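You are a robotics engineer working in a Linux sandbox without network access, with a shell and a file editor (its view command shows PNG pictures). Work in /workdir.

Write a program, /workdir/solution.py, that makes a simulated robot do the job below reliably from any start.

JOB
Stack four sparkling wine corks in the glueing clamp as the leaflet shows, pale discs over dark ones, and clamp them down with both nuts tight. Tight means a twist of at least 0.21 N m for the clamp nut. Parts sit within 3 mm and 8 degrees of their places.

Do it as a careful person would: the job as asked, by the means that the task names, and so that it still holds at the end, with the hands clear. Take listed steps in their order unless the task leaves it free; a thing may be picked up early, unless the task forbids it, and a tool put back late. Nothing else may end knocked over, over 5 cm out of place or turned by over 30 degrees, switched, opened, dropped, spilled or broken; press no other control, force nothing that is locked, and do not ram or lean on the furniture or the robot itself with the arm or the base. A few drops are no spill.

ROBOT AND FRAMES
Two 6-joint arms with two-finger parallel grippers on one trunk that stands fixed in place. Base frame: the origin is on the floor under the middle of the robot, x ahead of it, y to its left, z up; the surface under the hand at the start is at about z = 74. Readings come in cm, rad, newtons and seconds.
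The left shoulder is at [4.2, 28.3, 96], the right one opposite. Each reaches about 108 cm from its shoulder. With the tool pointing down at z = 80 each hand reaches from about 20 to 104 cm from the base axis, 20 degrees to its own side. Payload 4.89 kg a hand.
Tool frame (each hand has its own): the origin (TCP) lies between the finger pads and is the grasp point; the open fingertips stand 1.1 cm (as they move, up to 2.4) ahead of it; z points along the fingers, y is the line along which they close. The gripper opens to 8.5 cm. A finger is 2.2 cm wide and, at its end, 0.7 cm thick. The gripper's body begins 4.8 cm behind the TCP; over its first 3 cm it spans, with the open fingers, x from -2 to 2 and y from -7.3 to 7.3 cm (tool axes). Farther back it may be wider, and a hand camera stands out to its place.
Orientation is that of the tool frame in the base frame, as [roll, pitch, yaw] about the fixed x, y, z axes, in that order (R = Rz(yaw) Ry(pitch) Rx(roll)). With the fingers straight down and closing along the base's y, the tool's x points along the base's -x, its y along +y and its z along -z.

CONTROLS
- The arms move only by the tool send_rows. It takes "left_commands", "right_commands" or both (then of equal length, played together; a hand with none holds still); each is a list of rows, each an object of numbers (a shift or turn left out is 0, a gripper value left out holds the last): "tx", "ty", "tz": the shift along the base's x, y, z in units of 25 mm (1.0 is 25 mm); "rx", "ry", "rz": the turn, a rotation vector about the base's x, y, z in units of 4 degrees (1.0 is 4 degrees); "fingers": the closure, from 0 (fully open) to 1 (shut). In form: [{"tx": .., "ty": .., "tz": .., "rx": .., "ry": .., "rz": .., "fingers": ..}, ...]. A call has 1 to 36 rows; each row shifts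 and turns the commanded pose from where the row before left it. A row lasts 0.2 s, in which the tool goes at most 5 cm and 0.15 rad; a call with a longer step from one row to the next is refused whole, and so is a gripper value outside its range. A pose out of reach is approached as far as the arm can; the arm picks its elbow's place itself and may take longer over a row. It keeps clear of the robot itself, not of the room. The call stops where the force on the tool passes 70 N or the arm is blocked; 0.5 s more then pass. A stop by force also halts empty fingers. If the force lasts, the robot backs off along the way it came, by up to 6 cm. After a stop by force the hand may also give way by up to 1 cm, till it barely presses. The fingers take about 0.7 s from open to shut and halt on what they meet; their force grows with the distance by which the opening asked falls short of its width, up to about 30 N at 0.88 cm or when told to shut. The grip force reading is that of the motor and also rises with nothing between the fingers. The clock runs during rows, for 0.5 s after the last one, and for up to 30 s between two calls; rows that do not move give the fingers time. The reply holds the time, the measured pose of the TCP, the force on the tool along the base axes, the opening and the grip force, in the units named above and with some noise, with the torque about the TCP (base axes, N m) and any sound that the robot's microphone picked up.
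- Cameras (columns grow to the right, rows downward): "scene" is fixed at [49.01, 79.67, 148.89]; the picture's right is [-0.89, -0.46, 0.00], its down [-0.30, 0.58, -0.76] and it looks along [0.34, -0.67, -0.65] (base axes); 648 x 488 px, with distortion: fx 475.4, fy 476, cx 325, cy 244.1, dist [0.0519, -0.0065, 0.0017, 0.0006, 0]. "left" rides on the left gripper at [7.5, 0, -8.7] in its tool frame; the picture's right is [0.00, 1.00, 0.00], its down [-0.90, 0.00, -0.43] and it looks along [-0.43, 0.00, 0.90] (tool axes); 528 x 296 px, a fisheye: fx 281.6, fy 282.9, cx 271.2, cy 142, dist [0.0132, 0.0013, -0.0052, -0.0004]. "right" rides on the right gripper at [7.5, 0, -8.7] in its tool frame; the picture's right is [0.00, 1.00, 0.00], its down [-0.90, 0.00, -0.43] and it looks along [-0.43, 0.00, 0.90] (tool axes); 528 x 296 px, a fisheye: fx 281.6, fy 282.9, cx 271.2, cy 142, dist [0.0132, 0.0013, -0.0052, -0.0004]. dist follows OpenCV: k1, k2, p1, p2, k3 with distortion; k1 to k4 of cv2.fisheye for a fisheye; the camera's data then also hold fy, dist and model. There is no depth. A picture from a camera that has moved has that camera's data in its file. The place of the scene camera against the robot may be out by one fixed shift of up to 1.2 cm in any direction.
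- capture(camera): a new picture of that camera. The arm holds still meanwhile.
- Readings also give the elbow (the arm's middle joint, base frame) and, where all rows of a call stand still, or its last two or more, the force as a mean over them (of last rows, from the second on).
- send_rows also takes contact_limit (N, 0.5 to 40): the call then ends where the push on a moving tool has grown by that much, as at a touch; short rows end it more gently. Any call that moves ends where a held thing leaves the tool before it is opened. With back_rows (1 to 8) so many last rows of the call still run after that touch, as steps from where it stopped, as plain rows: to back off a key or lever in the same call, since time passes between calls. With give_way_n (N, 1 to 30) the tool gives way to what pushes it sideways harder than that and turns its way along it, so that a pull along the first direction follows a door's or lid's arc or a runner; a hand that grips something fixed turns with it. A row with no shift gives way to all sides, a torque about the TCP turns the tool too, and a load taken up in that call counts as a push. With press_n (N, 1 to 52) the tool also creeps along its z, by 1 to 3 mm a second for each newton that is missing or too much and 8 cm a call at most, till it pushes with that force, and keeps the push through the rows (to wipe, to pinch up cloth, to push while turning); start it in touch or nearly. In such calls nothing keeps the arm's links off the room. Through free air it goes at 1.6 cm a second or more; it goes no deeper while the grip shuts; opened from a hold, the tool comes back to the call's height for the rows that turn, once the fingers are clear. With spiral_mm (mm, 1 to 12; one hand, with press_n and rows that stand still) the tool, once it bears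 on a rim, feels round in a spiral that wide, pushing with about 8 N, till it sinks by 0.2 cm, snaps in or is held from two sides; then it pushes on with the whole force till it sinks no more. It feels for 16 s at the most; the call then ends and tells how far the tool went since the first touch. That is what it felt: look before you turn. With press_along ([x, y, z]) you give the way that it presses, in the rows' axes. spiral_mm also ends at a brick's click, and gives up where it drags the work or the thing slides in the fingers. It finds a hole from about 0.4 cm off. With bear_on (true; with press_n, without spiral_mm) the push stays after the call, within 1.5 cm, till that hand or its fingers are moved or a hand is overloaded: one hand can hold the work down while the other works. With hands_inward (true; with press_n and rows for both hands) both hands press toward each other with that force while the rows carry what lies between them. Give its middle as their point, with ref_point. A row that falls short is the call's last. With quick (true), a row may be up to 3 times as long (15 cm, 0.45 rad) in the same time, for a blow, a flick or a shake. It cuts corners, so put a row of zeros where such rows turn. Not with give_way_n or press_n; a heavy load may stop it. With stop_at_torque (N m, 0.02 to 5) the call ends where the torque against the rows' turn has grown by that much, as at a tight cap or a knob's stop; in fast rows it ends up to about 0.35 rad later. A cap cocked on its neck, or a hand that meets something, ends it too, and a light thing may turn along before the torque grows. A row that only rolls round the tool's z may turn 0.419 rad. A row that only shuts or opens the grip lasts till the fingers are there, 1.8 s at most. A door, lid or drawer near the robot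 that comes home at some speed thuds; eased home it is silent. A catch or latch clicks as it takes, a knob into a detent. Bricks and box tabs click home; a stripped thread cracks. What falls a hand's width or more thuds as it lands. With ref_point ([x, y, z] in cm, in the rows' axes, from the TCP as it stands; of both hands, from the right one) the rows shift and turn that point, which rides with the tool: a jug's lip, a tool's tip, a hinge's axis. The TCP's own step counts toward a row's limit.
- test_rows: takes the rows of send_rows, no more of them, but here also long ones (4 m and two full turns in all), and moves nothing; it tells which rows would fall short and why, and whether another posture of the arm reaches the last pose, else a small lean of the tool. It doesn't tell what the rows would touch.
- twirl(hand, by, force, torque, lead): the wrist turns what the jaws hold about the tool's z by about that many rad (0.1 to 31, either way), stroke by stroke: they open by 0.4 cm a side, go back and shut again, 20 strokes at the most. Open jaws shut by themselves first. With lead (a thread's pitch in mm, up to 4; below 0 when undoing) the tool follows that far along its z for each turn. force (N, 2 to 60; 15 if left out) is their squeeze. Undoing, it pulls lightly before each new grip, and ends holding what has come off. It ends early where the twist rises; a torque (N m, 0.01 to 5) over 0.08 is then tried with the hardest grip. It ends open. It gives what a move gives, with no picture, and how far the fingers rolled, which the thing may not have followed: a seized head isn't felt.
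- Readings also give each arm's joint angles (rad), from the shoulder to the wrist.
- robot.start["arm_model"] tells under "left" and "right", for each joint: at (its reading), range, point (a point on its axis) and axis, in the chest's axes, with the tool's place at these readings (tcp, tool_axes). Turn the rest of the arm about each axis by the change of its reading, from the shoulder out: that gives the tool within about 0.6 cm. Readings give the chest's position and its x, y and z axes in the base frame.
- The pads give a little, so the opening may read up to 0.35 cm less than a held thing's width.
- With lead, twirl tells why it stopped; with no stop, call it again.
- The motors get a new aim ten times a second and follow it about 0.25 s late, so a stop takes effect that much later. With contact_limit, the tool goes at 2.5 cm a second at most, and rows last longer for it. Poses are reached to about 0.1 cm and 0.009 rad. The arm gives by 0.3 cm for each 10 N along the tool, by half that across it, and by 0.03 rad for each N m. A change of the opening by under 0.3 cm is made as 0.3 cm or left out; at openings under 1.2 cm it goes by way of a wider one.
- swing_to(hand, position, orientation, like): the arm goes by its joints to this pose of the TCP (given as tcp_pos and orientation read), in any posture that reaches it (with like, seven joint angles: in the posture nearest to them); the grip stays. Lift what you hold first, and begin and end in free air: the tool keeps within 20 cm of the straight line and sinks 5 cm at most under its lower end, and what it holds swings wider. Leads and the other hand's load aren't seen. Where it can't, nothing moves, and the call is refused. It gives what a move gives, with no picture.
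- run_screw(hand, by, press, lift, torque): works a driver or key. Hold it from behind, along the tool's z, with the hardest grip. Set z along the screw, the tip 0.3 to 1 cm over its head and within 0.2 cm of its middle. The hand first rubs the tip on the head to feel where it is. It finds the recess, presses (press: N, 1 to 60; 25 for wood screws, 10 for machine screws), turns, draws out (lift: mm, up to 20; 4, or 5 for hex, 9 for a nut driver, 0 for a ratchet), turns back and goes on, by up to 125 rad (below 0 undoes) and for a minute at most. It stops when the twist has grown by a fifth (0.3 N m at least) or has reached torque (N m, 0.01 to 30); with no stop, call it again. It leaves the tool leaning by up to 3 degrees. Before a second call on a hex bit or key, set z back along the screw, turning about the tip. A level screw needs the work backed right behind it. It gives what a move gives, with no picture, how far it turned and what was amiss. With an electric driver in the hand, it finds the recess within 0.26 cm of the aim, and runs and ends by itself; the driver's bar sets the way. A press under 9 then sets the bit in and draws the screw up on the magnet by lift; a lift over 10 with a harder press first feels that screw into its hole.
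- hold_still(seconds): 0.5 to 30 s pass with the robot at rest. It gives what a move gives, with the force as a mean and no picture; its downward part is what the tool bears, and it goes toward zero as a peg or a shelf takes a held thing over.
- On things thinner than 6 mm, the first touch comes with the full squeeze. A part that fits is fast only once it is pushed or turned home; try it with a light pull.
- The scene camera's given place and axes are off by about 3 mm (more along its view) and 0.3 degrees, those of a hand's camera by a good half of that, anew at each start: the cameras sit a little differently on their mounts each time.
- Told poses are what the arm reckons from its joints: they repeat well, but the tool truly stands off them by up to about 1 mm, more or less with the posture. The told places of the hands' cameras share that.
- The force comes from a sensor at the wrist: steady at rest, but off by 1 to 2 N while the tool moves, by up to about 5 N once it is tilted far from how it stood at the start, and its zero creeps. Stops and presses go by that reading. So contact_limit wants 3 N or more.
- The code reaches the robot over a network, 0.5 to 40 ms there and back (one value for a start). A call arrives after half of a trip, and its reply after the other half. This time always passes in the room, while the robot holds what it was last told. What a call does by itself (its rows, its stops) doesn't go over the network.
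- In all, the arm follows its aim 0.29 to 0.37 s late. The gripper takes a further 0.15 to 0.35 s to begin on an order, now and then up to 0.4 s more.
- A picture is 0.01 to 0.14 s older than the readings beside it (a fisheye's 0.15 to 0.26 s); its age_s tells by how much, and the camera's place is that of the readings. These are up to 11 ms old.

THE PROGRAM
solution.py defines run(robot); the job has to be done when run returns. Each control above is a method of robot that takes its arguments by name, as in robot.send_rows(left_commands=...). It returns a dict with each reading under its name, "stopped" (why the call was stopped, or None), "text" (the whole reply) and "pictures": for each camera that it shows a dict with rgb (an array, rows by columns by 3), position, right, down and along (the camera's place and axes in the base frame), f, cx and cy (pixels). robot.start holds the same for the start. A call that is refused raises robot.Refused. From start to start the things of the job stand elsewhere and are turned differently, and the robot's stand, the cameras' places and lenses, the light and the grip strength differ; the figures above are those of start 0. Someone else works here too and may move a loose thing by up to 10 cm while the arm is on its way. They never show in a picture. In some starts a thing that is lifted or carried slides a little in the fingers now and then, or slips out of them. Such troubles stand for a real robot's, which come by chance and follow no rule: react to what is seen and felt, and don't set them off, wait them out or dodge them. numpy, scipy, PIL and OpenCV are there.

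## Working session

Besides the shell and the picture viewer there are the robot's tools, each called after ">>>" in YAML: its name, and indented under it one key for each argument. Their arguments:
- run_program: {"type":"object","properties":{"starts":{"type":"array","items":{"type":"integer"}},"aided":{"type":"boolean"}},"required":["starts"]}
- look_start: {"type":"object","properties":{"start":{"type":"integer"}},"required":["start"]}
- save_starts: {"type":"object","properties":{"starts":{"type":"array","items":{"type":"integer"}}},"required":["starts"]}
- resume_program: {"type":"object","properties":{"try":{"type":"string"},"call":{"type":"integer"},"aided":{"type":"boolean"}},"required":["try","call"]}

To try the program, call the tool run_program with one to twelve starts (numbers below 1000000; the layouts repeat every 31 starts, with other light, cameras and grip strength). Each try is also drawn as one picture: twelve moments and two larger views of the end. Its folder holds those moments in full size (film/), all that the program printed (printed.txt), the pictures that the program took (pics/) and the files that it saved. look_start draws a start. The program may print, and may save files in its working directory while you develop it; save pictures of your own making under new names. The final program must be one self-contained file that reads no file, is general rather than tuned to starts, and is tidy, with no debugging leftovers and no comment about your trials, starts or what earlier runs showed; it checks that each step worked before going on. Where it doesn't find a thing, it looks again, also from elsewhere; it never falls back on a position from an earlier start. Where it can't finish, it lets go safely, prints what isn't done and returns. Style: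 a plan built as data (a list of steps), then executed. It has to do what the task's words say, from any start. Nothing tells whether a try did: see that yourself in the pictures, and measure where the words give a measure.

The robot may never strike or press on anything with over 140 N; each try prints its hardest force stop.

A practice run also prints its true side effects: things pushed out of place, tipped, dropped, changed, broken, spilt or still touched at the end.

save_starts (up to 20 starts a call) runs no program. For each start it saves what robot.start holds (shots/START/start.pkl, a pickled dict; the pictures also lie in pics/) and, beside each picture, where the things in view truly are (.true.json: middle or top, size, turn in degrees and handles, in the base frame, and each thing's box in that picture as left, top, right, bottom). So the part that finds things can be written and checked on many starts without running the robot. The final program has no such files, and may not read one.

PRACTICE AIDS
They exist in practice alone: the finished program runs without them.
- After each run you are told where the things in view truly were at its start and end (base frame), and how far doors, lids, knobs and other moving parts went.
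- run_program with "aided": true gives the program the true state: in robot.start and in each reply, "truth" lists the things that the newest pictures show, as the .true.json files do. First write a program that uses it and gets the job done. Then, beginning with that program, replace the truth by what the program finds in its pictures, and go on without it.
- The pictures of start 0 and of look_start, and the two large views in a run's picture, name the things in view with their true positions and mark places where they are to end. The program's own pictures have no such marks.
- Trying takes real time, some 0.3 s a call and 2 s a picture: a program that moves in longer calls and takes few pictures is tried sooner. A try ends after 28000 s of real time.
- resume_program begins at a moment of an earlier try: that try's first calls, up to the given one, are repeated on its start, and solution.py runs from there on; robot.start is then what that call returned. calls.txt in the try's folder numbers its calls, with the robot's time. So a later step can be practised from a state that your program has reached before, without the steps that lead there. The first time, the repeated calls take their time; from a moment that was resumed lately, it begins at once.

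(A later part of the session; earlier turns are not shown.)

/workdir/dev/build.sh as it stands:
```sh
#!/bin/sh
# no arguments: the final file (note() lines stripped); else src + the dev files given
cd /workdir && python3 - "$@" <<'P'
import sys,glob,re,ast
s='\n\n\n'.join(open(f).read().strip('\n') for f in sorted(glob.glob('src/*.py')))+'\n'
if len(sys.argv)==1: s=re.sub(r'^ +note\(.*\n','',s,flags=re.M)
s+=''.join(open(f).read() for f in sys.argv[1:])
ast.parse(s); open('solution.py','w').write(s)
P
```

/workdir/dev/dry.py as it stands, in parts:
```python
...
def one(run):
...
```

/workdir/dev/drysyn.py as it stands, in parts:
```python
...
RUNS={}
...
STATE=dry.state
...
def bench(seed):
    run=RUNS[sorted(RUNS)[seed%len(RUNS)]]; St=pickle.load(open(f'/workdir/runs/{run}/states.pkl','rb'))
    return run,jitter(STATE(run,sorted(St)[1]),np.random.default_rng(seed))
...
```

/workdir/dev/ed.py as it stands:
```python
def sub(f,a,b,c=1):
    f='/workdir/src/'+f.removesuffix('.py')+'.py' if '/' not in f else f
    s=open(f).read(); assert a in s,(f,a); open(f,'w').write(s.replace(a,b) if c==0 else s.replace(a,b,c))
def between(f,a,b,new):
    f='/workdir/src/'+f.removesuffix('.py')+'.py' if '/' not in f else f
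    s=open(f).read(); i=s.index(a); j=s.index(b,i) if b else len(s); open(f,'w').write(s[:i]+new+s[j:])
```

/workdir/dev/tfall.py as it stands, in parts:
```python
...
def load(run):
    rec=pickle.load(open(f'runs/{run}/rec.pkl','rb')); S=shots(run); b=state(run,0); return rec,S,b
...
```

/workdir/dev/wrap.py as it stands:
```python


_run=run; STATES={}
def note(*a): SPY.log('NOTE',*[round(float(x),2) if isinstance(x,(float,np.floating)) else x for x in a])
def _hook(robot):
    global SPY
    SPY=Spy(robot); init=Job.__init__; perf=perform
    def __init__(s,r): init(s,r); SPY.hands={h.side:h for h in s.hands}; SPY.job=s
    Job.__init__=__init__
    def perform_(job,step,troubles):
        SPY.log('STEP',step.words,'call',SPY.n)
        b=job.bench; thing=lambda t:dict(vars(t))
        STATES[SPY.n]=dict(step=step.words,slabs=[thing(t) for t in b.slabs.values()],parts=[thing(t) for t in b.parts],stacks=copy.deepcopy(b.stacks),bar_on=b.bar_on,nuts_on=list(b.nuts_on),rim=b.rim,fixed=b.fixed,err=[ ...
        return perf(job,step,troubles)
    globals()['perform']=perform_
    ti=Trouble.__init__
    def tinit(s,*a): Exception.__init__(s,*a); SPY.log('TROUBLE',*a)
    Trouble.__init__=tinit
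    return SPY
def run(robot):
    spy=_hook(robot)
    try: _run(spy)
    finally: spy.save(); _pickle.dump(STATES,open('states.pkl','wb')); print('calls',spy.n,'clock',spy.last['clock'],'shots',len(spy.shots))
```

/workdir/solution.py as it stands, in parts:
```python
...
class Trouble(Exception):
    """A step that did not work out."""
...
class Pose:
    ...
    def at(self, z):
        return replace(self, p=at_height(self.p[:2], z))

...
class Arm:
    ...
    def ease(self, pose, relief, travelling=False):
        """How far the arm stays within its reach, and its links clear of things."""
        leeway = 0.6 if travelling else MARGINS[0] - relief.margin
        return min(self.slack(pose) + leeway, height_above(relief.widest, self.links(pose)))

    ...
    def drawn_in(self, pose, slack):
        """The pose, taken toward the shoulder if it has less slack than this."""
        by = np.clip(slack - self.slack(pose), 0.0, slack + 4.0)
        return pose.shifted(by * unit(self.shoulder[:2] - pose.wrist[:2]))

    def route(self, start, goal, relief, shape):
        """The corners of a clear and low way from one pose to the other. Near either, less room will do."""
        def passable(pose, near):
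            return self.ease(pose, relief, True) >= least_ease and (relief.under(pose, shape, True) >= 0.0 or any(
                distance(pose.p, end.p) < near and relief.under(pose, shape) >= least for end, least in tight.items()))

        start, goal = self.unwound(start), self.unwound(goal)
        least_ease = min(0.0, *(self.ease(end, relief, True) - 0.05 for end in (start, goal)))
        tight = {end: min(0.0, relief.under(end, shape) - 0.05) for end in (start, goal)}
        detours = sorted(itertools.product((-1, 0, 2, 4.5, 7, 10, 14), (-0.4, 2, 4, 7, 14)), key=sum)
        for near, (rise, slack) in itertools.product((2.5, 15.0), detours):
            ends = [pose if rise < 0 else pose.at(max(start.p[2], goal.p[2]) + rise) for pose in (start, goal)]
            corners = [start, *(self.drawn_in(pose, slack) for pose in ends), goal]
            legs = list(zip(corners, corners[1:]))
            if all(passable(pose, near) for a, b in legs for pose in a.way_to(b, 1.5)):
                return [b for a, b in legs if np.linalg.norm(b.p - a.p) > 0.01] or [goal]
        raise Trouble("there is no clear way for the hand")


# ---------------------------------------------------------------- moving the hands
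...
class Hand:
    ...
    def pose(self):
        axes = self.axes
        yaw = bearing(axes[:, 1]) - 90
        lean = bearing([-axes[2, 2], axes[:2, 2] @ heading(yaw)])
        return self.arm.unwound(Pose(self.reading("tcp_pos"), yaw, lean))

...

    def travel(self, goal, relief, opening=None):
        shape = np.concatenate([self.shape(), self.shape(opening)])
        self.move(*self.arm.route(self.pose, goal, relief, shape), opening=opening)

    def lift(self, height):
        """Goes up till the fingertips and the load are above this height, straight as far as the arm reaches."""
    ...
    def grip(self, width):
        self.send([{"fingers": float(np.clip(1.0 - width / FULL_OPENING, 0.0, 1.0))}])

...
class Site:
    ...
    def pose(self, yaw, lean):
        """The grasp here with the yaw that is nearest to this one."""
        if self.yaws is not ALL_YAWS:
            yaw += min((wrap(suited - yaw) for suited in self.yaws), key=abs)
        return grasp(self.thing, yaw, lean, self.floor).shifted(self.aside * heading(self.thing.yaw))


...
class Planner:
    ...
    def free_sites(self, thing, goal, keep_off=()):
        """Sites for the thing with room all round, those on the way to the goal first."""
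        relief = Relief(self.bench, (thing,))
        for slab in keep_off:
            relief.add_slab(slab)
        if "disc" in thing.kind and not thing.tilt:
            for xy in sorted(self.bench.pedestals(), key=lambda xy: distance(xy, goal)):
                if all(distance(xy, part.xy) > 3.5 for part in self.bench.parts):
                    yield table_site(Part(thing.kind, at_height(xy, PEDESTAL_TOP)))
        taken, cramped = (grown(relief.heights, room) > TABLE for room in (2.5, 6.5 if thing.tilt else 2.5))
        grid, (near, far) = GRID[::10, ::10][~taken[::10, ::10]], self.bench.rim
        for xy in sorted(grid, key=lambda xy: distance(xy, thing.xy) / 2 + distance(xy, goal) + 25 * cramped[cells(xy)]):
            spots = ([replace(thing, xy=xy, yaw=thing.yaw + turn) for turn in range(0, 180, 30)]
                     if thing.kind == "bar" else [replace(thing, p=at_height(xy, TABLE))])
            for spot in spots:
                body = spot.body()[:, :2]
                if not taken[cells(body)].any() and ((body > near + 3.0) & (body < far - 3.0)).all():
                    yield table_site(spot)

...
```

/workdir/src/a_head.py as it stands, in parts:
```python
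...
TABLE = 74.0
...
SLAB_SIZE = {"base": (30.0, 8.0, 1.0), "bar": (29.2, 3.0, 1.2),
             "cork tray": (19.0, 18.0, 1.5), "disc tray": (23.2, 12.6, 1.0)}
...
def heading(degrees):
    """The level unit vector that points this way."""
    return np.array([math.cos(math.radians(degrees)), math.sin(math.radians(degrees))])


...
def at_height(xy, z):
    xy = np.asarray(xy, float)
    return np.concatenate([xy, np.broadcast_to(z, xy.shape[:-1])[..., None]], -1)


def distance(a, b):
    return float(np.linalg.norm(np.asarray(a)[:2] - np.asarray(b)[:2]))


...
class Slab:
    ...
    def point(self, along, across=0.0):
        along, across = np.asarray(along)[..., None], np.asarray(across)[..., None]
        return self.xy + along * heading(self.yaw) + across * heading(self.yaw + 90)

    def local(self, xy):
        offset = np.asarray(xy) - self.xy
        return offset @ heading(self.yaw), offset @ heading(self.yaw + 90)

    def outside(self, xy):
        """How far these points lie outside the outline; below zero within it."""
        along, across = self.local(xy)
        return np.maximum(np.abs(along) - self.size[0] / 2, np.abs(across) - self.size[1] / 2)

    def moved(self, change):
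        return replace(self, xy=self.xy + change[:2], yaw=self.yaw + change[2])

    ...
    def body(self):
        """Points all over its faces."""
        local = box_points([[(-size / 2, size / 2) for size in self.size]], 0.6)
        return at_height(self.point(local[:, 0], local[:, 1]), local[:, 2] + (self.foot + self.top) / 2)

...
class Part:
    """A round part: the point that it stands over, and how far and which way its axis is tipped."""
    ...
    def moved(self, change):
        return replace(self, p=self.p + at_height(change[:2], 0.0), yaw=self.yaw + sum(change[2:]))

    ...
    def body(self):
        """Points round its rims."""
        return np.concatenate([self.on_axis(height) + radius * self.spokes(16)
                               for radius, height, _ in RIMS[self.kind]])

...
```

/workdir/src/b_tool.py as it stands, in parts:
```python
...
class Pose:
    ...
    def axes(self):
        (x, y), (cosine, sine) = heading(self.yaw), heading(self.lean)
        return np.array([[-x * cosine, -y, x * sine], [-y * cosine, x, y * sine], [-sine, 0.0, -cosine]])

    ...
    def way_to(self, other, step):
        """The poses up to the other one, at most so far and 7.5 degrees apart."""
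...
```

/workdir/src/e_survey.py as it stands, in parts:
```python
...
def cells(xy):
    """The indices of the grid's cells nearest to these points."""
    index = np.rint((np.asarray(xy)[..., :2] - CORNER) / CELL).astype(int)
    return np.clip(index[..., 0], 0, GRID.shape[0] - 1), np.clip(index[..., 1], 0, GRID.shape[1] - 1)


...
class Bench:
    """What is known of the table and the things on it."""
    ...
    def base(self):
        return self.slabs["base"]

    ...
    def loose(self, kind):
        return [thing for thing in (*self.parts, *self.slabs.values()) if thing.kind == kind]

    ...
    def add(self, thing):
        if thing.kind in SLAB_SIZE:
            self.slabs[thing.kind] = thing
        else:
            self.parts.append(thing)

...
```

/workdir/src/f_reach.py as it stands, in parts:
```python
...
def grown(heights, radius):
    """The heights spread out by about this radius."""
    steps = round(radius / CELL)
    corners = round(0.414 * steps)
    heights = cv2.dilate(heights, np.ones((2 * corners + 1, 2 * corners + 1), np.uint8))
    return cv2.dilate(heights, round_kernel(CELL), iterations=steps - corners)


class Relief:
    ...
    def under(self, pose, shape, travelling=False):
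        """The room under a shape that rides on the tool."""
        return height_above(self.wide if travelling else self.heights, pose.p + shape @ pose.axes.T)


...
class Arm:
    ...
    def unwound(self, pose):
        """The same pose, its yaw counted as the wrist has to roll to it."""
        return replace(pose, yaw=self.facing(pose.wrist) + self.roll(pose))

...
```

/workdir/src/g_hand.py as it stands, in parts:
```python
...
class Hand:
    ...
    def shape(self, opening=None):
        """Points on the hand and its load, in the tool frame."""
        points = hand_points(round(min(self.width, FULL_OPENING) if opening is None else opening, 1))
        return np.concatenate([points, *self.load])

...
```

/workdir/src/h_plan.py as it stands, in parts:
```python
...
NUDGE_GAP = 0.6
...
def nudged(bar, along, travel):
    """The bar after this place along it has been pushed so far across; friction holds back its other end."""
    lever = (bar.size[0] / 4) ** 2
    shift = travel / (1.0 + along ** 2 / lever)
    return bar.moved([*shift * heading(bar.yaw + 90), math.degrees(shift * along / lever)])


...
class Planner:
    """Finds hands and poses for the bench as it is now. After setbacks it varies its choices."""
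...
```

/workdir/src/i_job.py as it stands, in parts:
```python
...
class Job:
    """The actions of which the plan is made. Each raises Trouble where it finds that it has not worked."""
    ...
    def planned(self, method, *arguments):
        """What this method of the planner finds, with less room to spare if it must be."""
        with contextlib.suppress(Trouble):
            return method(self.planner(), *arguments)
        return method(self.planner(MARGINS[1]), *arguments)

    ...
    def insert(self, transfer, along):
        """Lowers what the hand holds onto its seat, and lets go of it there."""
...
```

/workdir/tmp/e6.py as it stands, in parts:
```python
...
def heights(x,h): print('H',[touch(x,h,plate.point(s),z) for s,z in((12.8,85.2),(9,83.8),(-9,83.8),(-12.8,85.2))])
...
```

>>> run_program:
  starts: [14,26,22,8]
  aided: true

```text
start 14: the program ran to its end; ended at 151 s after 76 calls; force stops 0; side effects: none; picture: runs/031_start14/film.png
truly, at the start (base frame, cm): clamp base middle [81.0, 14.3, 79.5], turned -79.0 degrees; cork body middle [87.2, 38.0, 76.2], turned -103.0 degrees; dark cork disc middle [80.2, -12.7, 76.1], turned -91.0 degrees; pale cork disc middle [73.8, -12.6, 76.1], turned -91.0 degrees; press pad middle [65.8, 1.7, 75.2], turned 115.0 degrees; cork body middle [88.8, 45.1, 76.2], turned -103.0 degrees; dark cork disc middle [80.1, -18.3, 76.1], turned -91.0 degrees; pale cork disc middle [73.7, -18.2, 76.1], turned -91.0 degrees; press pad middle [66.9, -11.6, 75.2], turned 76.0 degrees; cork body middle [80.6, 39.6, 76.2], turned -103.0 degrees; dark cork disc middle [80.0, -23.9, 76.1], turned -91.0 degrees; pale cork disc middle [73.6, -23.8, 76.1], turned -91.0 degrees; press pad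 middle [64.2, -24.7, 75.2], turned -114.0 degrees; cork body middle [82.2, 46.6, 76.2], turned -103.0 degrees; dark cork disc middle [79.9, -29.5, 76.1], turned -91.0 degrees; pale cork disc middle [73.5, -29.4, 76.1], turned -91.0 degrees
truly, at the end (base frame, cm): clamp base middle [81.0, 14.3, 79.5], turned -79.0 degrees; cork body middle [87.2, 38.0, 76.2], turned -103.0 degrees; dark cork disc middle [80.2, -12.7, 76.1], turned -91.0 degrees; pale cork disc middle [73.8, -12.6, 76.1], turned -91.0 degrees; press pad middle [65.8, 1.7, 75.2], turned 115.0 degrees; cork body middle [88.8, 45.1, 76.2], turned -103.0 degrees; dark cork disc middle [80.1, -18.3, 76.1], turned -91.0 degrees; pale cork disc middle [73.7, -18.2, 76.1], turned -91.0 degrees; press pad middle [66.9, -11.6, 75.2], turned 76.0 degrees; cork body middle [80.6, 39.6, 76.2], turned -103.0 degrees; dark cork disc middle [80.0, -23.9, 76.1], turned -91.0 degrees; pale cork disc middle [73.6, -23.8, 76.1], turned -91.0 degrees; press pad middle [64.2, -24.7, 75.2], turned -114.0 degrees; cork body middle [82.2, 46.6, 76.2], turned -103.0 degrees; dark cork disc middle [79.9, -29.5, 76.1], turned -91.0 degrees; pale cork disc middle [73.5, -29.4, 76.1], turned -91.0 degrees
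start [97.    8.03] 100.7 in base [ -8.94 -14.46] base [81.13 14.14] 100.7
nudged [91.31  7.1 ] 100.8 in base [-8.99 -8.66] base [81.13 14.33] 100.7
taken left 10
calls 76 clock 150.9 shots 27

start 26: the program ran to its end; ended at 154 s after 76 calls; force stops 0; side effects: none; picture: runs/031_start26/film.png
truly, at the start (base frame, cm): clamp base middle [84.4, 12.0, 79.5], turned -90.0 degrees; cork body middle [89.3, 43.4, 76.2], turned -85.0 degrees; dark cork disc middle [76.2, -13.2, 76.1], turned -74.0 degrees; pale cork disc middle [70.0, -14.9, 76.1], turned -74.0 degrees; press pad middle [78.3, -41.3, 75.2], turned -30.0 degrees; cork body middle [88.7, 50.5, 76.2], turned -85.0 degrees; dark cork disc middle [77.7, -18.6, 76.1], turned -74.0 degrees; pale cork disc middle [71.5, -20.3, 76.1], turned -74.0 degrees; press pad middle [71.6, 7.4, 75.2], turned 45.0 degrees; cork body middle [82.5, 42.8, 76.2], turned -85.0 degrees; dark cork disc middle [79.2, -24.0, 76.1], turned -74.0 degrees; pale cork disc middle [73.0, -25.7, 76.1], turned -74.0 degrees; press pad middle [66.7, -3.9, 75.2], turned 90.0 degrees; cork body middle [81.9, 50.0, 76.2], turned -85.0 degrees; dark cork disc middle [80.7, -29.4, 76.1], turned -74.0 degrees; pale cork disc middle [74.5, -31.1, 76.1], turned -74.0 degrees
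truly, at the end (base frame, cm): clamp base middle [84.4, 12.0, 79.5], turned -90.0 degrees; cork body middle [89.3, 43.4, 76.2], turned -85.0 degrees; dark cork disc middle [76.2, -13.2, 76.1], turned -74.0 degrees; pale cork disc middle [70.0, -14.9, 76.1], turned -74.0 degrees; press pad middle [78.3, -41.3, 75.2], turned -30.0 degrees; cork body middle [88.7, 50.5, 76.2], turned -85.0 degrees; dark cork disc middle [77.7, -18.6, 76.1], turned -74.0 degrees; pale cork disc middle [71.5, -20.3, 76.1], turned -74.0 degrees; press pad middle [71.6, 7.4, 75.2], turned 45.0 degrees; cork body middle [82.5, 42.8, 76.2], turned -85.0 degrees; dark cork disc middle [79.2, -24.0, 76.1], turned -74.0 degrees; pale cork disc middle [73.0, -25.7, 76.1], turned -74.0 degrees; press pad middle [66.7, -3.9, 75.2], turned 90.0 degrees; cork body middle [81.9, 50.0, 76.2], turned -85.0 degrees; dark cork disc middle [80.7, -29.4, 76.1], turned -74.0 degrees; pale cork disc middle [74.5, -31.1, 76.1], turned -74.0 degrees
start [98.64  3.89] 103.7 in base [ -8.21 -13.75] base [84.84 12.02] 90.3
nudged [94.07  2.9 ] 101.9 in base [-9.23 -9.45] base [84.58 12.08] 90.3
taken left 27
calls 76 clock 154.3 shots 27

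start 22: the program ran to its end; ended at 217 s after 109 calls; force stops 0; side effects: none; picture: runs/031_start22/film.png
truly, at the start (base frame, cm): clamp base middle [78.2, 12.0, 79.5], turned -93.0 degrees; cork body middle [82.0, 43.4, 76.2], turned -97.0 degrees; dark cork disc middle [80.4, -15.4, 76.1], turned -90.0 degrees; pale cork disc middle [74.0, -15.4, 76.1], turned -90.0 degrees; press pad middle [93.8, 13.4, 75.2], turned -132.0 degrees; cork body middle [82.9, 50.6, 76.2], turned -97.0 degrees; dark cork disc middle [80.4, -21.0, 76.1], turned -90.0 degrees; pale cork disc middle [74.0, -21.0, 76.1], turned -90.0 degrees; press pad middle [89.0, -22.8, 75.2], turned -82.0 degrees; cork body middle [75.3, 44.3, 76.2], turned -97.0 degrees; dark cork disc middle [80.4, -26.6, 76.1], turned -90.0 degrees; pale cork disc middle [74.0, -26.6, 76.1], turned -90.0 degrees; press pad middle [87.7, 3.4, 75.2], turned -178.0 degrees; cork body middle [76.2, 51.4, 76.2], turned -97.0 degrees; dark cork disc middle [80.3, -32.2, 76.1], turned -90.0 degrees; pale cork disc middle [73.9, -32.2, 76.1], turned -90.0 degrees
truly, at the end (base frame, cm): clamp base middle [78.2, 12.0, 79.5], turned -93.0 degrees; cork body middle [82.0, 43.4, 76.2], turned -97.0 degrees; dark cork disc middle [80.4, -15.4, 76.1], turned -90.0 degrees; pale cork disc middle [74.0, -15.4, 76.1], turned -90.0 degrees; press pad middle [93.8, 13.4, 75.2], turned -132.0 degrees; cork body middle [82.9, 50.6, 76.2], turned -97.0 degrees; dark cork disc middle [80.4, -21.0, 76.1], turned -90.0 degrees; pale cork disc middle [74.0, -21.0, 76.1], turned -90.0 degrees; press pad middle [89.0, -22.8, 75.2], turned -82.0 degrees; cork body middle [75.3, 44.3, 76.2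], turned -97.0 degrees; dark cork disc middle [80.4, -26.6, 76.1], turned -90.0 degrees; pale cork disc middle [74.0, -26.6, 76.1], turned -90.0 degrees; press pad middle [87.7, 3.4, 75.2], turned -178.0 degrees; cork body middle [76.2, 51.4, 76.2], turned -97.0 degrees; dark cork disc middle [80.3, -32.2, 76.1], turned -90.0 degrees; pale cork disc middle [73.9, -32.2, 76.1], turned -90.0 degrees
start [68.13 15.48] 95.6 in base [ 2.91 10.54] base [78.52 12.05] 87.2
placed [72.93 17.31] 86.6 in base [4.98 5.75] base [78.41 12.05] 87.0
nudged [69.97 17.11] 99.8 in base [4.64 8.61] base [78.34 12.05] 87.2
taken left 0
calls 109 clock 217.2 shots 37

start 8: the program ran to its end; ended at 208 s after 109 calls; force stops 0; side effects: none; picture: runs/031_start8/film.png
truly, at the start (base frame, cm): clamp base middle [82.3, 11.1, 79.5], turned -90.0 degrees; cork body middle [83.8, 45.1, 76.2], turned -66.0 degrees; dark cork disc middle [76.1, -11.4, 76.1], turned -83.0 degrees; pale cork disc middle [69.7, -12.1, 76.1], turned -83.0 degrees; press pad middle [92.5, 12.1, 75.2], turned -135.0 degrees; cork body middle [80.8, 51.6, 76.2], turned -66.0 degrees; dark cork disc middle [76.8, -16.9, 76.1], turned -83.0 degrees; pale cork disc middle [70.4, -17.7, 76.1], turned -83.0 degrees; press pad middle [69.2, 7.6, 75.2], turned 3.0 degrees; cork body middle [77.6, 42.3, 76.2], turned -66.0 degrees; dark cork disc middle [77.5, -22.5, 76.1], turned -83.0 degrees; pale cork disc middle [71.1, -23.3, 76.1], turned -83.0 degrees; press pad middle [73.6, -41.9, 75.2], turned 171.0 degrees; cork body middle [74.6, 48.8, 76.2], turned -66.0 degrees; dark cork disc middle [78.1, -28.0, 76.1], turned -83.0 degrees; pale cork disc middle [71.8, -28.8, 76.1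], turned -83.0 degrees
truly, at the end (base frame, cm): clamp base middle [82.3, 11.1, 79.5], turned -90.0 degrees; cork body middle [83.8, 45.1, 76.2], turned -66.0 degrees; dark cork disc middle [76.1, -11.4, 76.1], turned -83.0 degrees; pale cork disc middle [69.7, -12.1, 76.1], turned -83.0 degrees; press pad middle [92.5, 12.1, 75.2], turned -135.0 degrees; cork body middle [80.8, 51.6, 76.2], turned -66.0 degrees; dark cork disc middle [76.8, -16.9, 76.1], turned -83.0 degrees; pale cork disc middle [70.4, -17.7, 76.1], turned -83.0 degrees; press pad middle [69.2, 7.6, 75.2], turned 3.0 degrees; cork body middle [77.6, 42.3, 76.2], turned -66.0 degrees; dark cork disc middle [77.5, -22.5, 76.1], turned -83.0 degrees; pale cork disc middle [71.1, -23.3, 76.1], turned -83.0 degrees; press pad middle [73.6, -41.9, 75.2], turned 171.0 degrees; cork body middle [74.6, 48.8, 76.2], turned -66.0 degrees; dark cork disc middle [78.1, -28.0, 76.1], turned -83.0 degrees; pale cork disc middle [71.8, -28.8, 76.1], turned -83.0 degrees
start [74.78 16.43] 89.5 in base [5.36 7.61] base [82.43 11.13] 90.5
placed [76.45 16.15] 90.1 in base [5.08 5.86] base [82.36 11.13] 90.6
nudged [73.32 15.88] 103.2 in base [4.81 9.02] base [82.38 11.15] 90.5
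taken left 0
calls 109 clock 208.2 shots 37
```

```bash
cd /workdir && sh dev/build.sh /dev/null && cat > dev/drymix.py <<'E'
"""dry runs on layouts mixed from the real ones: drymix.py FIRST LAST [procs] | a,b,c x"""
import sys; sys.path.insert(0,'/workdir/dev')
import dry
from drysyn import *
def gap(a,c):
    pa,pc=a.body()[:,:2],c.body()[:,:2]
    return min(c.outside(pa).min() if isinstance(c,Slab) else (np.linalg.norm(pa-c.xy,axis=1)-1.5).min(), a.outside(pc).min() if isinstance(a,Slab) else 99)
REAL={n:STATE(r,sorted(pickle.load(open(f'/workdir/runs/{r}/states.pkl','rb')))[1]) for n,r in RUNS.items()}
def mix(seed):
    rng=np.random.default_rng(seed); n=int(rng.choice(list(REAL))); src=lambda:REAL[int(rng.choice(list(REAL)))]
    while True:
        b=Bench(); b.rim,b.fixed=REAL[n].rim,REAL[n].fixed; tall=grown(b.fixed.astype('f4'),1.0)>TABLE; placed=[]
        def ok(m): pts=m.body()[:,:2]; return pts[:,0].min()>b.rim[0,0]+.5 and not tall[cells(pts)].any() and all(gap(m,o)>1.2 for o in placed)
        good=True
        for k in ('base','cork tray','disc tray','bar','pad','pad','pad','pad','nut','nut'):
            for i in range(60):
                s=src(); t=s.loose(k)[int(rng.integers(len(s.loose(k))))]; m=t.moved(np.array([*rng.normal(0,1.2,2),rng.normal(0,4)*(k in SLAB_SIZE)]))
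                if ok(m) and min(distance(m.xy,h) for h in((6,42),(6,-42)))<106.8: break
            else: good=False; break
            placed.append(m); b.add(m)
            if 'tray' in k: b.parts+=[Part(p.kind,at_height(m.point(*t.local(p.xy)),p.foot)) for p in s.parts if p.foot>TABLE and t.outside(p.xy)<0]
        if good: return RUNS[n],b
NUDGE=so.Job.nudge
def nudge(s,bar):
    hand,along,start,push=s.planned(Planner.nudge,bar); NUDGE(s,bar); d=push@heading(bar.yaw+90)
    s.bench.add(so.nudged(bar,along,d-np.sign(d)*NUDGE_GAP)); print('   nudge',bar.xy,along,push)
so.Job.nudge=nudge
def go(seed):
    run,b=mix(seed); dry.state=lambda *a:b
    try: return f'seed {seed} '+one(run)
    except Exception as e: return f'seed {seed} {run} CRASH {e!r}'
if __name__=='__main__':
    seeds=range(int(sys.argv[1]),int(sys.argv[2])) if ',' not in sys.argv[1] else [int(a) for a in sys.argv[1].split(',') if a]
    with Pool(int(sys.argv[3]) if len(sys.argv)>3 and sys.argv[3]!='x' else 2) as P:
        for r in P.imap(go,seeds): print(r,flush=True)
E
cat > tmp/t5.py <<'E'
import sys; sys.path.insert(0,'/workdir/dev')
from drymix import *
for n,b in sorted(REAL.items()):
    T=list(b.slabs.values())+[p for p in b.parts if p.foot==TABLE]
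    g=sorted((round(gap(a,c),1),a.kind,c.kind) for i,a in enumerate(T) for c in T[:i]); print(n,[(float(x),y,z) for x,y,z in g[:3]])
E
python3 tmp/t5.py; (timeout 7000 python3 dev/drymix.py 0 240 > tmp/mix1.txt 2>&1 &)
```

```text
0 [(2.2, 'nut', 'cork tray'), (3.2, 'bar', 'base'), (3.7, 'pad', 'base')]
1 [(2.6, 'disc tray', 'base'), (3.1, 'cork tray', 'base'), (3.1, 'pad', 'pad')]
2 [(2.3, 'disc tray', 'bar'), (2.3, 'pad', 'base'), (2.6, 'pad', 'pad')]
3 [(2.3, 'pad', 'base'), (3.1, 'pad', 'disc tray'), (3.7, 'pad', 'disc tray')]
4 [(2.6, 'disc tray', 'base'), (2.9, 'nut', 'nut'), (3.4, 'pad', 'disc tray')]
5 [(3.0, 'nut', 'cork tray'), (3.4, 'disc tray', 'base'), (3.6, 'nut', 'base')]
6 [(3.0, 'disc tray', 'base'), (3.1, 'cork tray', 'base'), (3.2, 'disc tray', 'bar')]
7 [(2.4, 'disc tray', 'bar'), (2.7, 'pad', 'disc tray'), (4.4, 'pad', 'disc tray')]
8 [(1.8, 'bar', 'base'), (2.5, 'pad', 'bar'), (3.0, 'cork tray', 'bar')]
9 [(3.1, 'pad', 'base'), (3.6, 'pad', 'disc tray'), (4.2, 'cork tray', 'bar')]
10 [(3.3, 'bar', 'base'), (3.5, 'pad', 'disc tray'), (3.7, 'pad', 'bar')]
11 [(2.8, 'disc tray', 'bar'), (2.9, 'bar', 'base'), (3.1, 'disc tray', 'base')]
12 [(2.3, 'cork tray', 'base'), (2.7, 'bar', 'base'), (3.1, 'disc tray', 'base')]
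13 [(3.4, 'nut', 'base'), (4.0, 'bar', 'base'), (4.4, 'cork tray', 'bar')]
14 [(1.5, 'nut', 'cork tray'), (2.3, 'pad', 'disc tray'), (2.4, 'pad', 'disc tray')]
15 [(1.7, 'pad', 'disc tray'), (3.1, 'disc tray', 'bar'), (4.4, 'nut', 'base')]
16 [(4.9, 'disc tray', 'bar'), (5.1, 'pad', 'disc tray'), (5.2, 'nut', 'base')]
17 [(1.8, 'disc tray', 'base'), (2.6, 'nut', 'cork tray'), (2.6, 'pad', 'disc tray')]
18 [(3.9, 'pad', 'pad'), (4.1, 'cork tray', 'bar'), (5.4, 'pad', 'disc tray')]
19 [(2.5, 'disc tray', 'bar'), (5.8, 'pad', 'base'), (5.9, 'pad', 'bar')]
20 [(1.6, 'disc tray', 'base'), (2.0, 'nut', 'base'), (2.8, 'pad', 'base')]
21 [(2.3, 'bar', 'base'), (2.7, 'nut', 'cork tray'), (2.9, 'nut', 'cork tray')]
22 [(2.3, 'bar', 'base'), (3.0, 'nut', 'base'), (4.0, 'pad', 'bar')]
23 [(2.8, 'nut', 'cork tray'), (4.4, 'cork tray', 'base'), (4.9, 'pad', 'disc tray')]
24 [(3.3, 'pad', 'base'), (3.9, 'nut', 'base'), (4.8, 'nut', 'base')]
25 [(3.0, 'pad', 'disc tray'), (4.2, 'bar', 'base'), (4.4, 'pad', 'bar')]
26 [(3.5, 'nut', 'nut'), (4.5, 'bar', 'base'), (4.9, 'nut', 'cork tray')]
27 [(2.7, 'pad', 'bar'), (2.7, 'pad', 'disc tray'), (4.0, 'nut', 'cork tray')]
28 [(3.1, 'disc tray', 'bar'), (4.1, 'nut', 'base'), (4.9, 'pad', 'base')]
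29 [(3.2, 'disc tray', 'bar'), (3.9, 'pad', 'disc tray'), (5.0, 'bar', 'base')]
30 [(1.3, 'disc tray', 'bar'), (2.4, 'nut', 'cork tray'), (3.0, 'nut', 'base')]
```

```bash
cd /workdir && sleep 570; grep -c seed tmp/mix1.txt; grep -B1 "TROUBLE\|CRASH\|TOUCH" tmp/mix1.txt | cut -c1-200 | grep -v "^--"
```

```text
62
seed 13 029_start49 L18 rows 2401 routes 107 26s
  TOUCH -24.6 find the clamp and the parts Pose(p=array([ 60.71, -43.27, 106.33]), yaw=np.float64(-0.033956549408426184), lean=-1.6917452190891106e-19) Pose(p=array([ 38., -27., 102.]), yaw=0.0, lean=
seed 18 029_start49 L18 rows 1891 routes 81 12s
  TOUCH -24.6 find the clamp and the parts Pose(p=array([ 60.71, -43.27, 106.33]), yaw=np.float64(-0.033956549408426184), lean=-1.6917452190891106e-19) Pose(p=array([ 38., -27., 102.]), yaw=0.0, lean=
seed 20 029_start49 L18 rows 2441 routes 109 24s
  TOUCH -24.6 find the clamp and the parts Pose(p=array([ 60.71, -43.27, 106.33]), yaw=np.float64(-0.033956549408426184), lean=-1.6917452190891106e-19) Pose(p=array([ 38., -27., 102.]), yaw=0.0, lean=
seed 21 029_start60 L29 rows 2034 routes 90 15s
  TOUCH -0.2 lay the bar on the pads Pose(p=array([70.12,  8.39, 82.53]), yaw=np.float64(95.63307775457893), lean=8.200306617569827e-31) Pose(p=array([79.81, 10.12, 88.93]), yaw=np.float64(94.30574127
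seed 32 029_start49 L18 rows 2062 routes 88 14s
  TOUCH -24.6 find the clamp and the parts Pose(p=array([ 60.71, -43.27, 106.33]), yaw=np.float64(-0.033956549408426184), lean=-1.6917452190891106e-19) Pose(p=array([ 38., -27., 102.]), yaw=0.0, lean=
seed 33 029_start49 L18 rows 2010 routes 90 13s
  TOUCH -24.6 find the clamp and the parts Pose(p=array([ 60.71, -43.27, 106.33]), yaw=np.float64(-0.033956549408426184), lean=-1.6917452190891106e-19) Pose(p=array([ 38., -27., 102.]), yaw=0.0, lean=
```

```bash
cd /workdir; pgrep -f drymix | wc -l; grep -c seed tmp/mix1.txt; grep -v "TOUCH -24" tmp/mix1.txt | grep -B1 "TROUBLE\|CRASH\|TOUCH\|nudge" | cut -c1-200 | grep -v "^--"
```

```text
4
198
seed 21 029_start60 L29 rows 2034 routes 90 15s
  TOUCH -0.2 lay the bar on the pads Pose(p=array([70.12,  8.39, 82.53]), yaw=np.float64(95.63307775457893), lean=8.200306617569827e-31) Pose(p=array([79.81, 10.12, 88.93]), yaw=np.float64(94.30574127
seed 64 025_start11 L11 rows 2140 routes 101 24s
  TOUCH -3.7 bring the clamp within reach Pose(p=array([62.64, 16.38, 89.  ]), yaw=np.float64(4.776752014948306), lean=7.63333123551244e-14) Pose(p=array([65.99, 15.35, 82.64]), yaw=np.float64(94.7767
seed 98 025_start7 L7 rows 2160 routes 103 18s
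  TOUCH -2.1 bring the clamp within reach Pose(p=array([61.05, 18.61, 89.  ]), yaw=np.float64(-1.2425059291146354), lean=7.63333123551244e-14) Pose(p=array([64.28, 17.61, 82.77]), yaw=np.float64(-91.2
seed 160 027_start45 L14 rows 1990 routes 88 14s
  TOUCH -0.2 lay the bar on the pads Pose(p=array([70.14,  8.47, 82.53]), yaw=np.float64(99.52646297885215), lean=1.2722218725854067e-14) Pose(p=array([80.1 ,  8.43, 88.93]), yaw=np.float64(99.8818511
```

```bash
cd /workdir && cat > tmp/t6.py <<'E'
import sys; sys.path.insert(0,'/workdir/dev')
from drymix import *
R0=dry.ROUTE
def route(s,start,goal,relief,shape):
    r=R0(s,start,goal,relief,shape); c=[s.unwound(start)]+r
    for a,b in zip(c,c[1:]):
        for p in a.way_to(b,.5):
            pts=p.p+shape@p.axes.T; d=pts[:,2]-relief.heights[cells(pts)]; k=d.argmin()
            if -20<d[k]<-.05: print('touch',round(d[k],1),'pose',p.p,round(p.yaw),'pt',pts[k],'tool',shape[k],'leg',a.p,round(a.yaw),b.p,round(b.yaw),'ends',[round(relief.under(e,shape),1) for e in(c[0],c[-1])])
    return r
dry.ROUTE=route
for seed in(64,21):
    run,b=mix(seed); print(b.base.xy,b.base.yaw,b.slabs['bar'].xy,b.slabs['bar'].yaw); go(seed)
E
python3 tmp/t6.py
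```

```text
[84.14 17.58] 3.5140185013162553 [65.88 16.65] 94.7767520149481
touch -0.3 pose [65.99 15.35 86.06] 95 pt [70.93 16.25 85.03] tool [ 0.37 -5.    1.08] leg [65.99 15.35 89.  ] 95 [65.99 15.35 82.64] 95 ends [12.8, -3.7]
touch -0.8 pose [65.99 15.35 85.57] 95 pt [70.93 16.25 84.54] tool [ 0.37 -5.    1.08] leg [65.99 15.35 89.  ] 95 [65.99 15.35 82.64] 95 ends [12.8, -3.7]
touch -1.2 pose [65.99 15.35 85.09] 95 pt [70.93 16.25 84.05] tool [ 0.37 -5.    1.08] leg [65.99 15.35 89.  ] 95 [65.99 15.35 82.64] 95 ends [12.8, -3.7]
touch -1.7 pose [65.99 15.35 84.6 ] 95 pt [70.93 16.25 83.56] tool [ 0.37 -5.    1.08] leg [65.99 15.35 89.  ] 95 [65.99 15.35 82.64] 95 ends [12.8, -3.7]
touch -2.2 pose [65.99 15.35 84.11] 95 pt [70.93 16.25 83.07] tool [ 0.37 -5.    1.08] leg [65.99 15.35 89.  ] 95 [65.99 15.35 82.64] 95 ends [12.8, -3.7]
touch -2.7 pose [65.99 15.35 83.62] 95 pt [70.93 16.25 82.58] tool [ 0.37 -5.    1.08] leg [65.99 15.35 89.  ] 95 [65.99 15.35 82.64] 95 ends [12.8, -3.7]
touch -3.2 pose [65.99 15.35 83.13] 95 pt [70.93 16.25 82.1 ] tool [ 0.37 -5.    1.08] leg [65.99 15.35 89.  ] 95 [65.99 15.35 82.64] 95 ends [12.8, -3.7]
touch -3.7 pose [65.99 15.35 82.64] 95 pt [70.93 16.25 81.61] tool [ 0.37 -5.    1.08] leg [65.99 15.35 89.  ] 95 [65.99 15.35 82.64] 95 ends [12.8, -3.7]
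[79.81 10.12] 94.30574127026976 [70.12  8.39] 95.63307775457892
touch -0.2 pose [77.8   9.76 87.6 ] 95 pt [80.31 -2.89 85.07] tool [12.81 -1.5   2.53] leg [70.12  8.39 82.53] 96 [79.81 10.12 88.93] 94 ends [6.0, 1.1]
```

```bash
cd /workdir && sleep 420; grep -c seed tmp/mix1.txt; grep -v "TOUCH -24" tmp/mix1.txt | grep -B1 "TROUBLE\|CRASH\|TOUCH\|nudge" | cut -c1-160 | grep -v "^--"; pgrep -f drymix | wc -l
```

```text
240
seed 21 029_start60 L29 rows 2034 routes 90 15s
  TOUCH -0.2 lay the bar on the pads Pose(p=array([70.12,  8.39, 82.53]), yaw=np.float64(95.63307775457893), lean=8.200306617569827e-31) Pose(p=array([79.81, 10
seed 64 025_start11 L11 rows 2140 routes 101 24s
  TOUCH -3.7 bring the clamp within reach Pose(p=array([62.64, 16.38, 89.  ]), yaw=np.float64(4.776752014948306), lean=7.63333123551244e-14) Pose(p=array([65.99
seed 98 025_start7 L7 rows 2160 routes 103 18s
  TOUCH -2.1 bring the clamp within reach Pose(p=array([61.05, 18.61, 89.  ]), yaw=np.float64(-1.2425059291146354), lean=7.63333123551244e-14) Pose(p=array([64.
seed 160 027_start45 L14 rows 1990 routes 88 14s
  TOUCH -0.2 lay the bar on the pads Pose(p=array([70.14,  8.47, 82.53]), yaw=np.float64(99.52646297885215), lean=1.2722218725854067e-14) Pose(p=array([80.1 ,  
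seed 239 029_start55 L24 rows 2037 routes 88 13s
   nudge [99.25  5.25] 0.0 [-6.53 -0.95]
   nudge [97.89  7.95] 0.0 [-2.55 -0.49]
0
```

```bash
cd /workdir && cat > tmp/ed9e.py <<'E'
import sys; sys.path.insert(0,'/workdir/dev')
from ed import *
between('f_reach','    def route(self',None,'''    def route(self, start, goal, relief, shape):
        """The corners of a clear and low way from one pose to the other. Near a cramped one, less room will do."""
        def passable(pose, near):
            return self.ease(pose, relief, True) >= least_ease and (relief.under(pose, shape, True) >= 0.0 or any(
                distance(pose.p, end.p) < near[end] and relief.under(pose, shape) >= tight[end] for end in near))

        start, goal = self.unwound(start), self.unwound(goal)
        least_ease = min(0.0, *(self.ease(end, relief, True) - 0.05 for end in (start, goal)))
        tight = {end: min(0.0, relief.under(end, shape) - 0.05) for end in (start, goal)}
        cramped = {end: 2.5 for end in tight if relief.under(end, shape, True) < 0.0}
        detours = sorted(itertools.product((-1, 0, 2, 4.5, 7, 10, 14), (-0.4, 2, 4, 7, 14)), key=sum)
        for near, (rise, slack) in itertools.product((cramped, *(dict.fromkeys(tight, r) for r in (2.5, 15))), detours):
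            ends = [pose if rise < 0 else pose.at(max(start.p[2], goal.p[2]) + rise) for pose in (start, goal)]
            corners = [start, *(self.drawn_in(pose, slack) for pose in ends), goal]
            legs = list(zip(corners, corners[1:]))
            if all(passable(pose, near) for a, b in legs for pose in a.way_to(b, 1.5)):
                return [b for a, b in legs if np.linalg.norm(b.p - a.p) > 0.01] or [goal]
        raise Trouble("there is no clear way for the hand")
''')
sub('g_hand','''    def travel(self, goal, relief, opening=None):
''','''    def travel(self, goal, relief, opening=None):
        """The fingers go to this opening on the way, or beforehand if they are too wide for the goal."""
        if opening is not None and opening < self.width and relief.under(goal, self.shape()) < 0.0:
            self.grip(opening)
''')
E
python3 tmp/ed9e.py; sh dev/build.sh /dev/null; awk 'length>120{print FILENAME": "FNR": "length}' solution.py; timeout 560 python3 dev/dry.py > tmp/dry9.txt 2>&1; cut -c1-150 tmp/dry9.txt
```

```text
solution.py: 1376: 121
solution.py: 1651: 121
solution.py: 1880: 126
025_start0 L0 rows 1946 routes 85 13s
030_start63 L1 rows 1857 routes 84 11s
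030_start64 L2 rows 2330 routes 98 21s
025_start3 L3 rows 2110 routes 90 14s
030_start66 L4 rows 2110 routes 90 14s
030_start67 L5 rows 2032 routes 88 15s
030_start68 L6 rows 2138 routes 90 14s
030_start69 L7 rows 2180 routes 98 19s
031_start8 L8 rows 2044 routes 90 14s
027_start40 L9 rows 2133 routes 102 24s
030_start72 L10 rows 2300 routes 105 20s
025_start11 L11 rows 2016 routes 88 13s
025_start12 L12 rows 2058 routes 90 14s
027_start44 L13 rows 2089 routes 90 16s
031_start14 L14 rows 1798 routes 79 11s
027_start46 L15 rows 2052 routes 88 14s
027_start47 L16 rows 2355 routes 105 24s
027_start48 L17 rows 2002 routes 88 15s
029_start49 L18 rows 2003 routes 88 15s
  TOUCH -24.6 find the clamp and the parts Pose(p=array([ 60.71, -43.27, 106.33]), yaw=np.float64(-0.033956549408426184), lean=-1.6917452190891106e-19
027_start50 L19 rows 2459 routes 109 24s
029_start51 L20 rows 2078 routes 88 14s
027_start52 L21 rows 2293 routes 102 20s
031_start22 L22 rows 2053 routes 88 12s
029_start54 L23 rows 1991 routes 94 31s
029_start55 L24 rows 2460 routes 109 24s
027_start56 L25 rows 2516 routes 111 32s
031_start26 L26 rows 2039 routes 88 16s
029_start58 L27 rows 2420 routes 109 23s
029_start59 L28 rows 2031 routes 98 20s
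029_start60 L29 rows 1994 routes 99 25s
029_start61 L30 rows 2222 routes 105 27s
```

```bash
cd /workdir && sed -n '1376p;1651p' solution.py && cat > tmp/ed9f.py <<'E'
import sys; sys.path.insert(0,'/workdir/dev')
from ed import *
sub('h_plan','''        for xy in sorted(grid, key=lambda xy: distance(xy, thing.xy) / 2 + distance(xy, goal) + 25 * cramped[cells(xy)]):
''','''        costs = np.linalg.norm(grid - thing.xy, axis=1) / 2 + np.linalg.norm(grid - goal, axis=1)
        for xy in grid[np.argsort(costs + 25.0 * cramped[cells(grid)], kind="stable")]:
''')
E
python3 tmp/ed9f.py; sh dev/build.sh; awk 'length>120{print FILENAME": "FNR": "length}' solution.py; sh dev/build.sh dev/spy.py dev/wrap.py dev/fault2.py
```

```text
        for xy in sorted(grid, key=lambda xy: distance(xy, thing.xy) / 2 + distance(xy, goal) + 25 * cramped[cells(xy)]):
        note("inspect", suspect.kind, suspect.xy, "->", found[0].kind, found[0].p, found[0].tilt, found[0].yaw, found[1])
```

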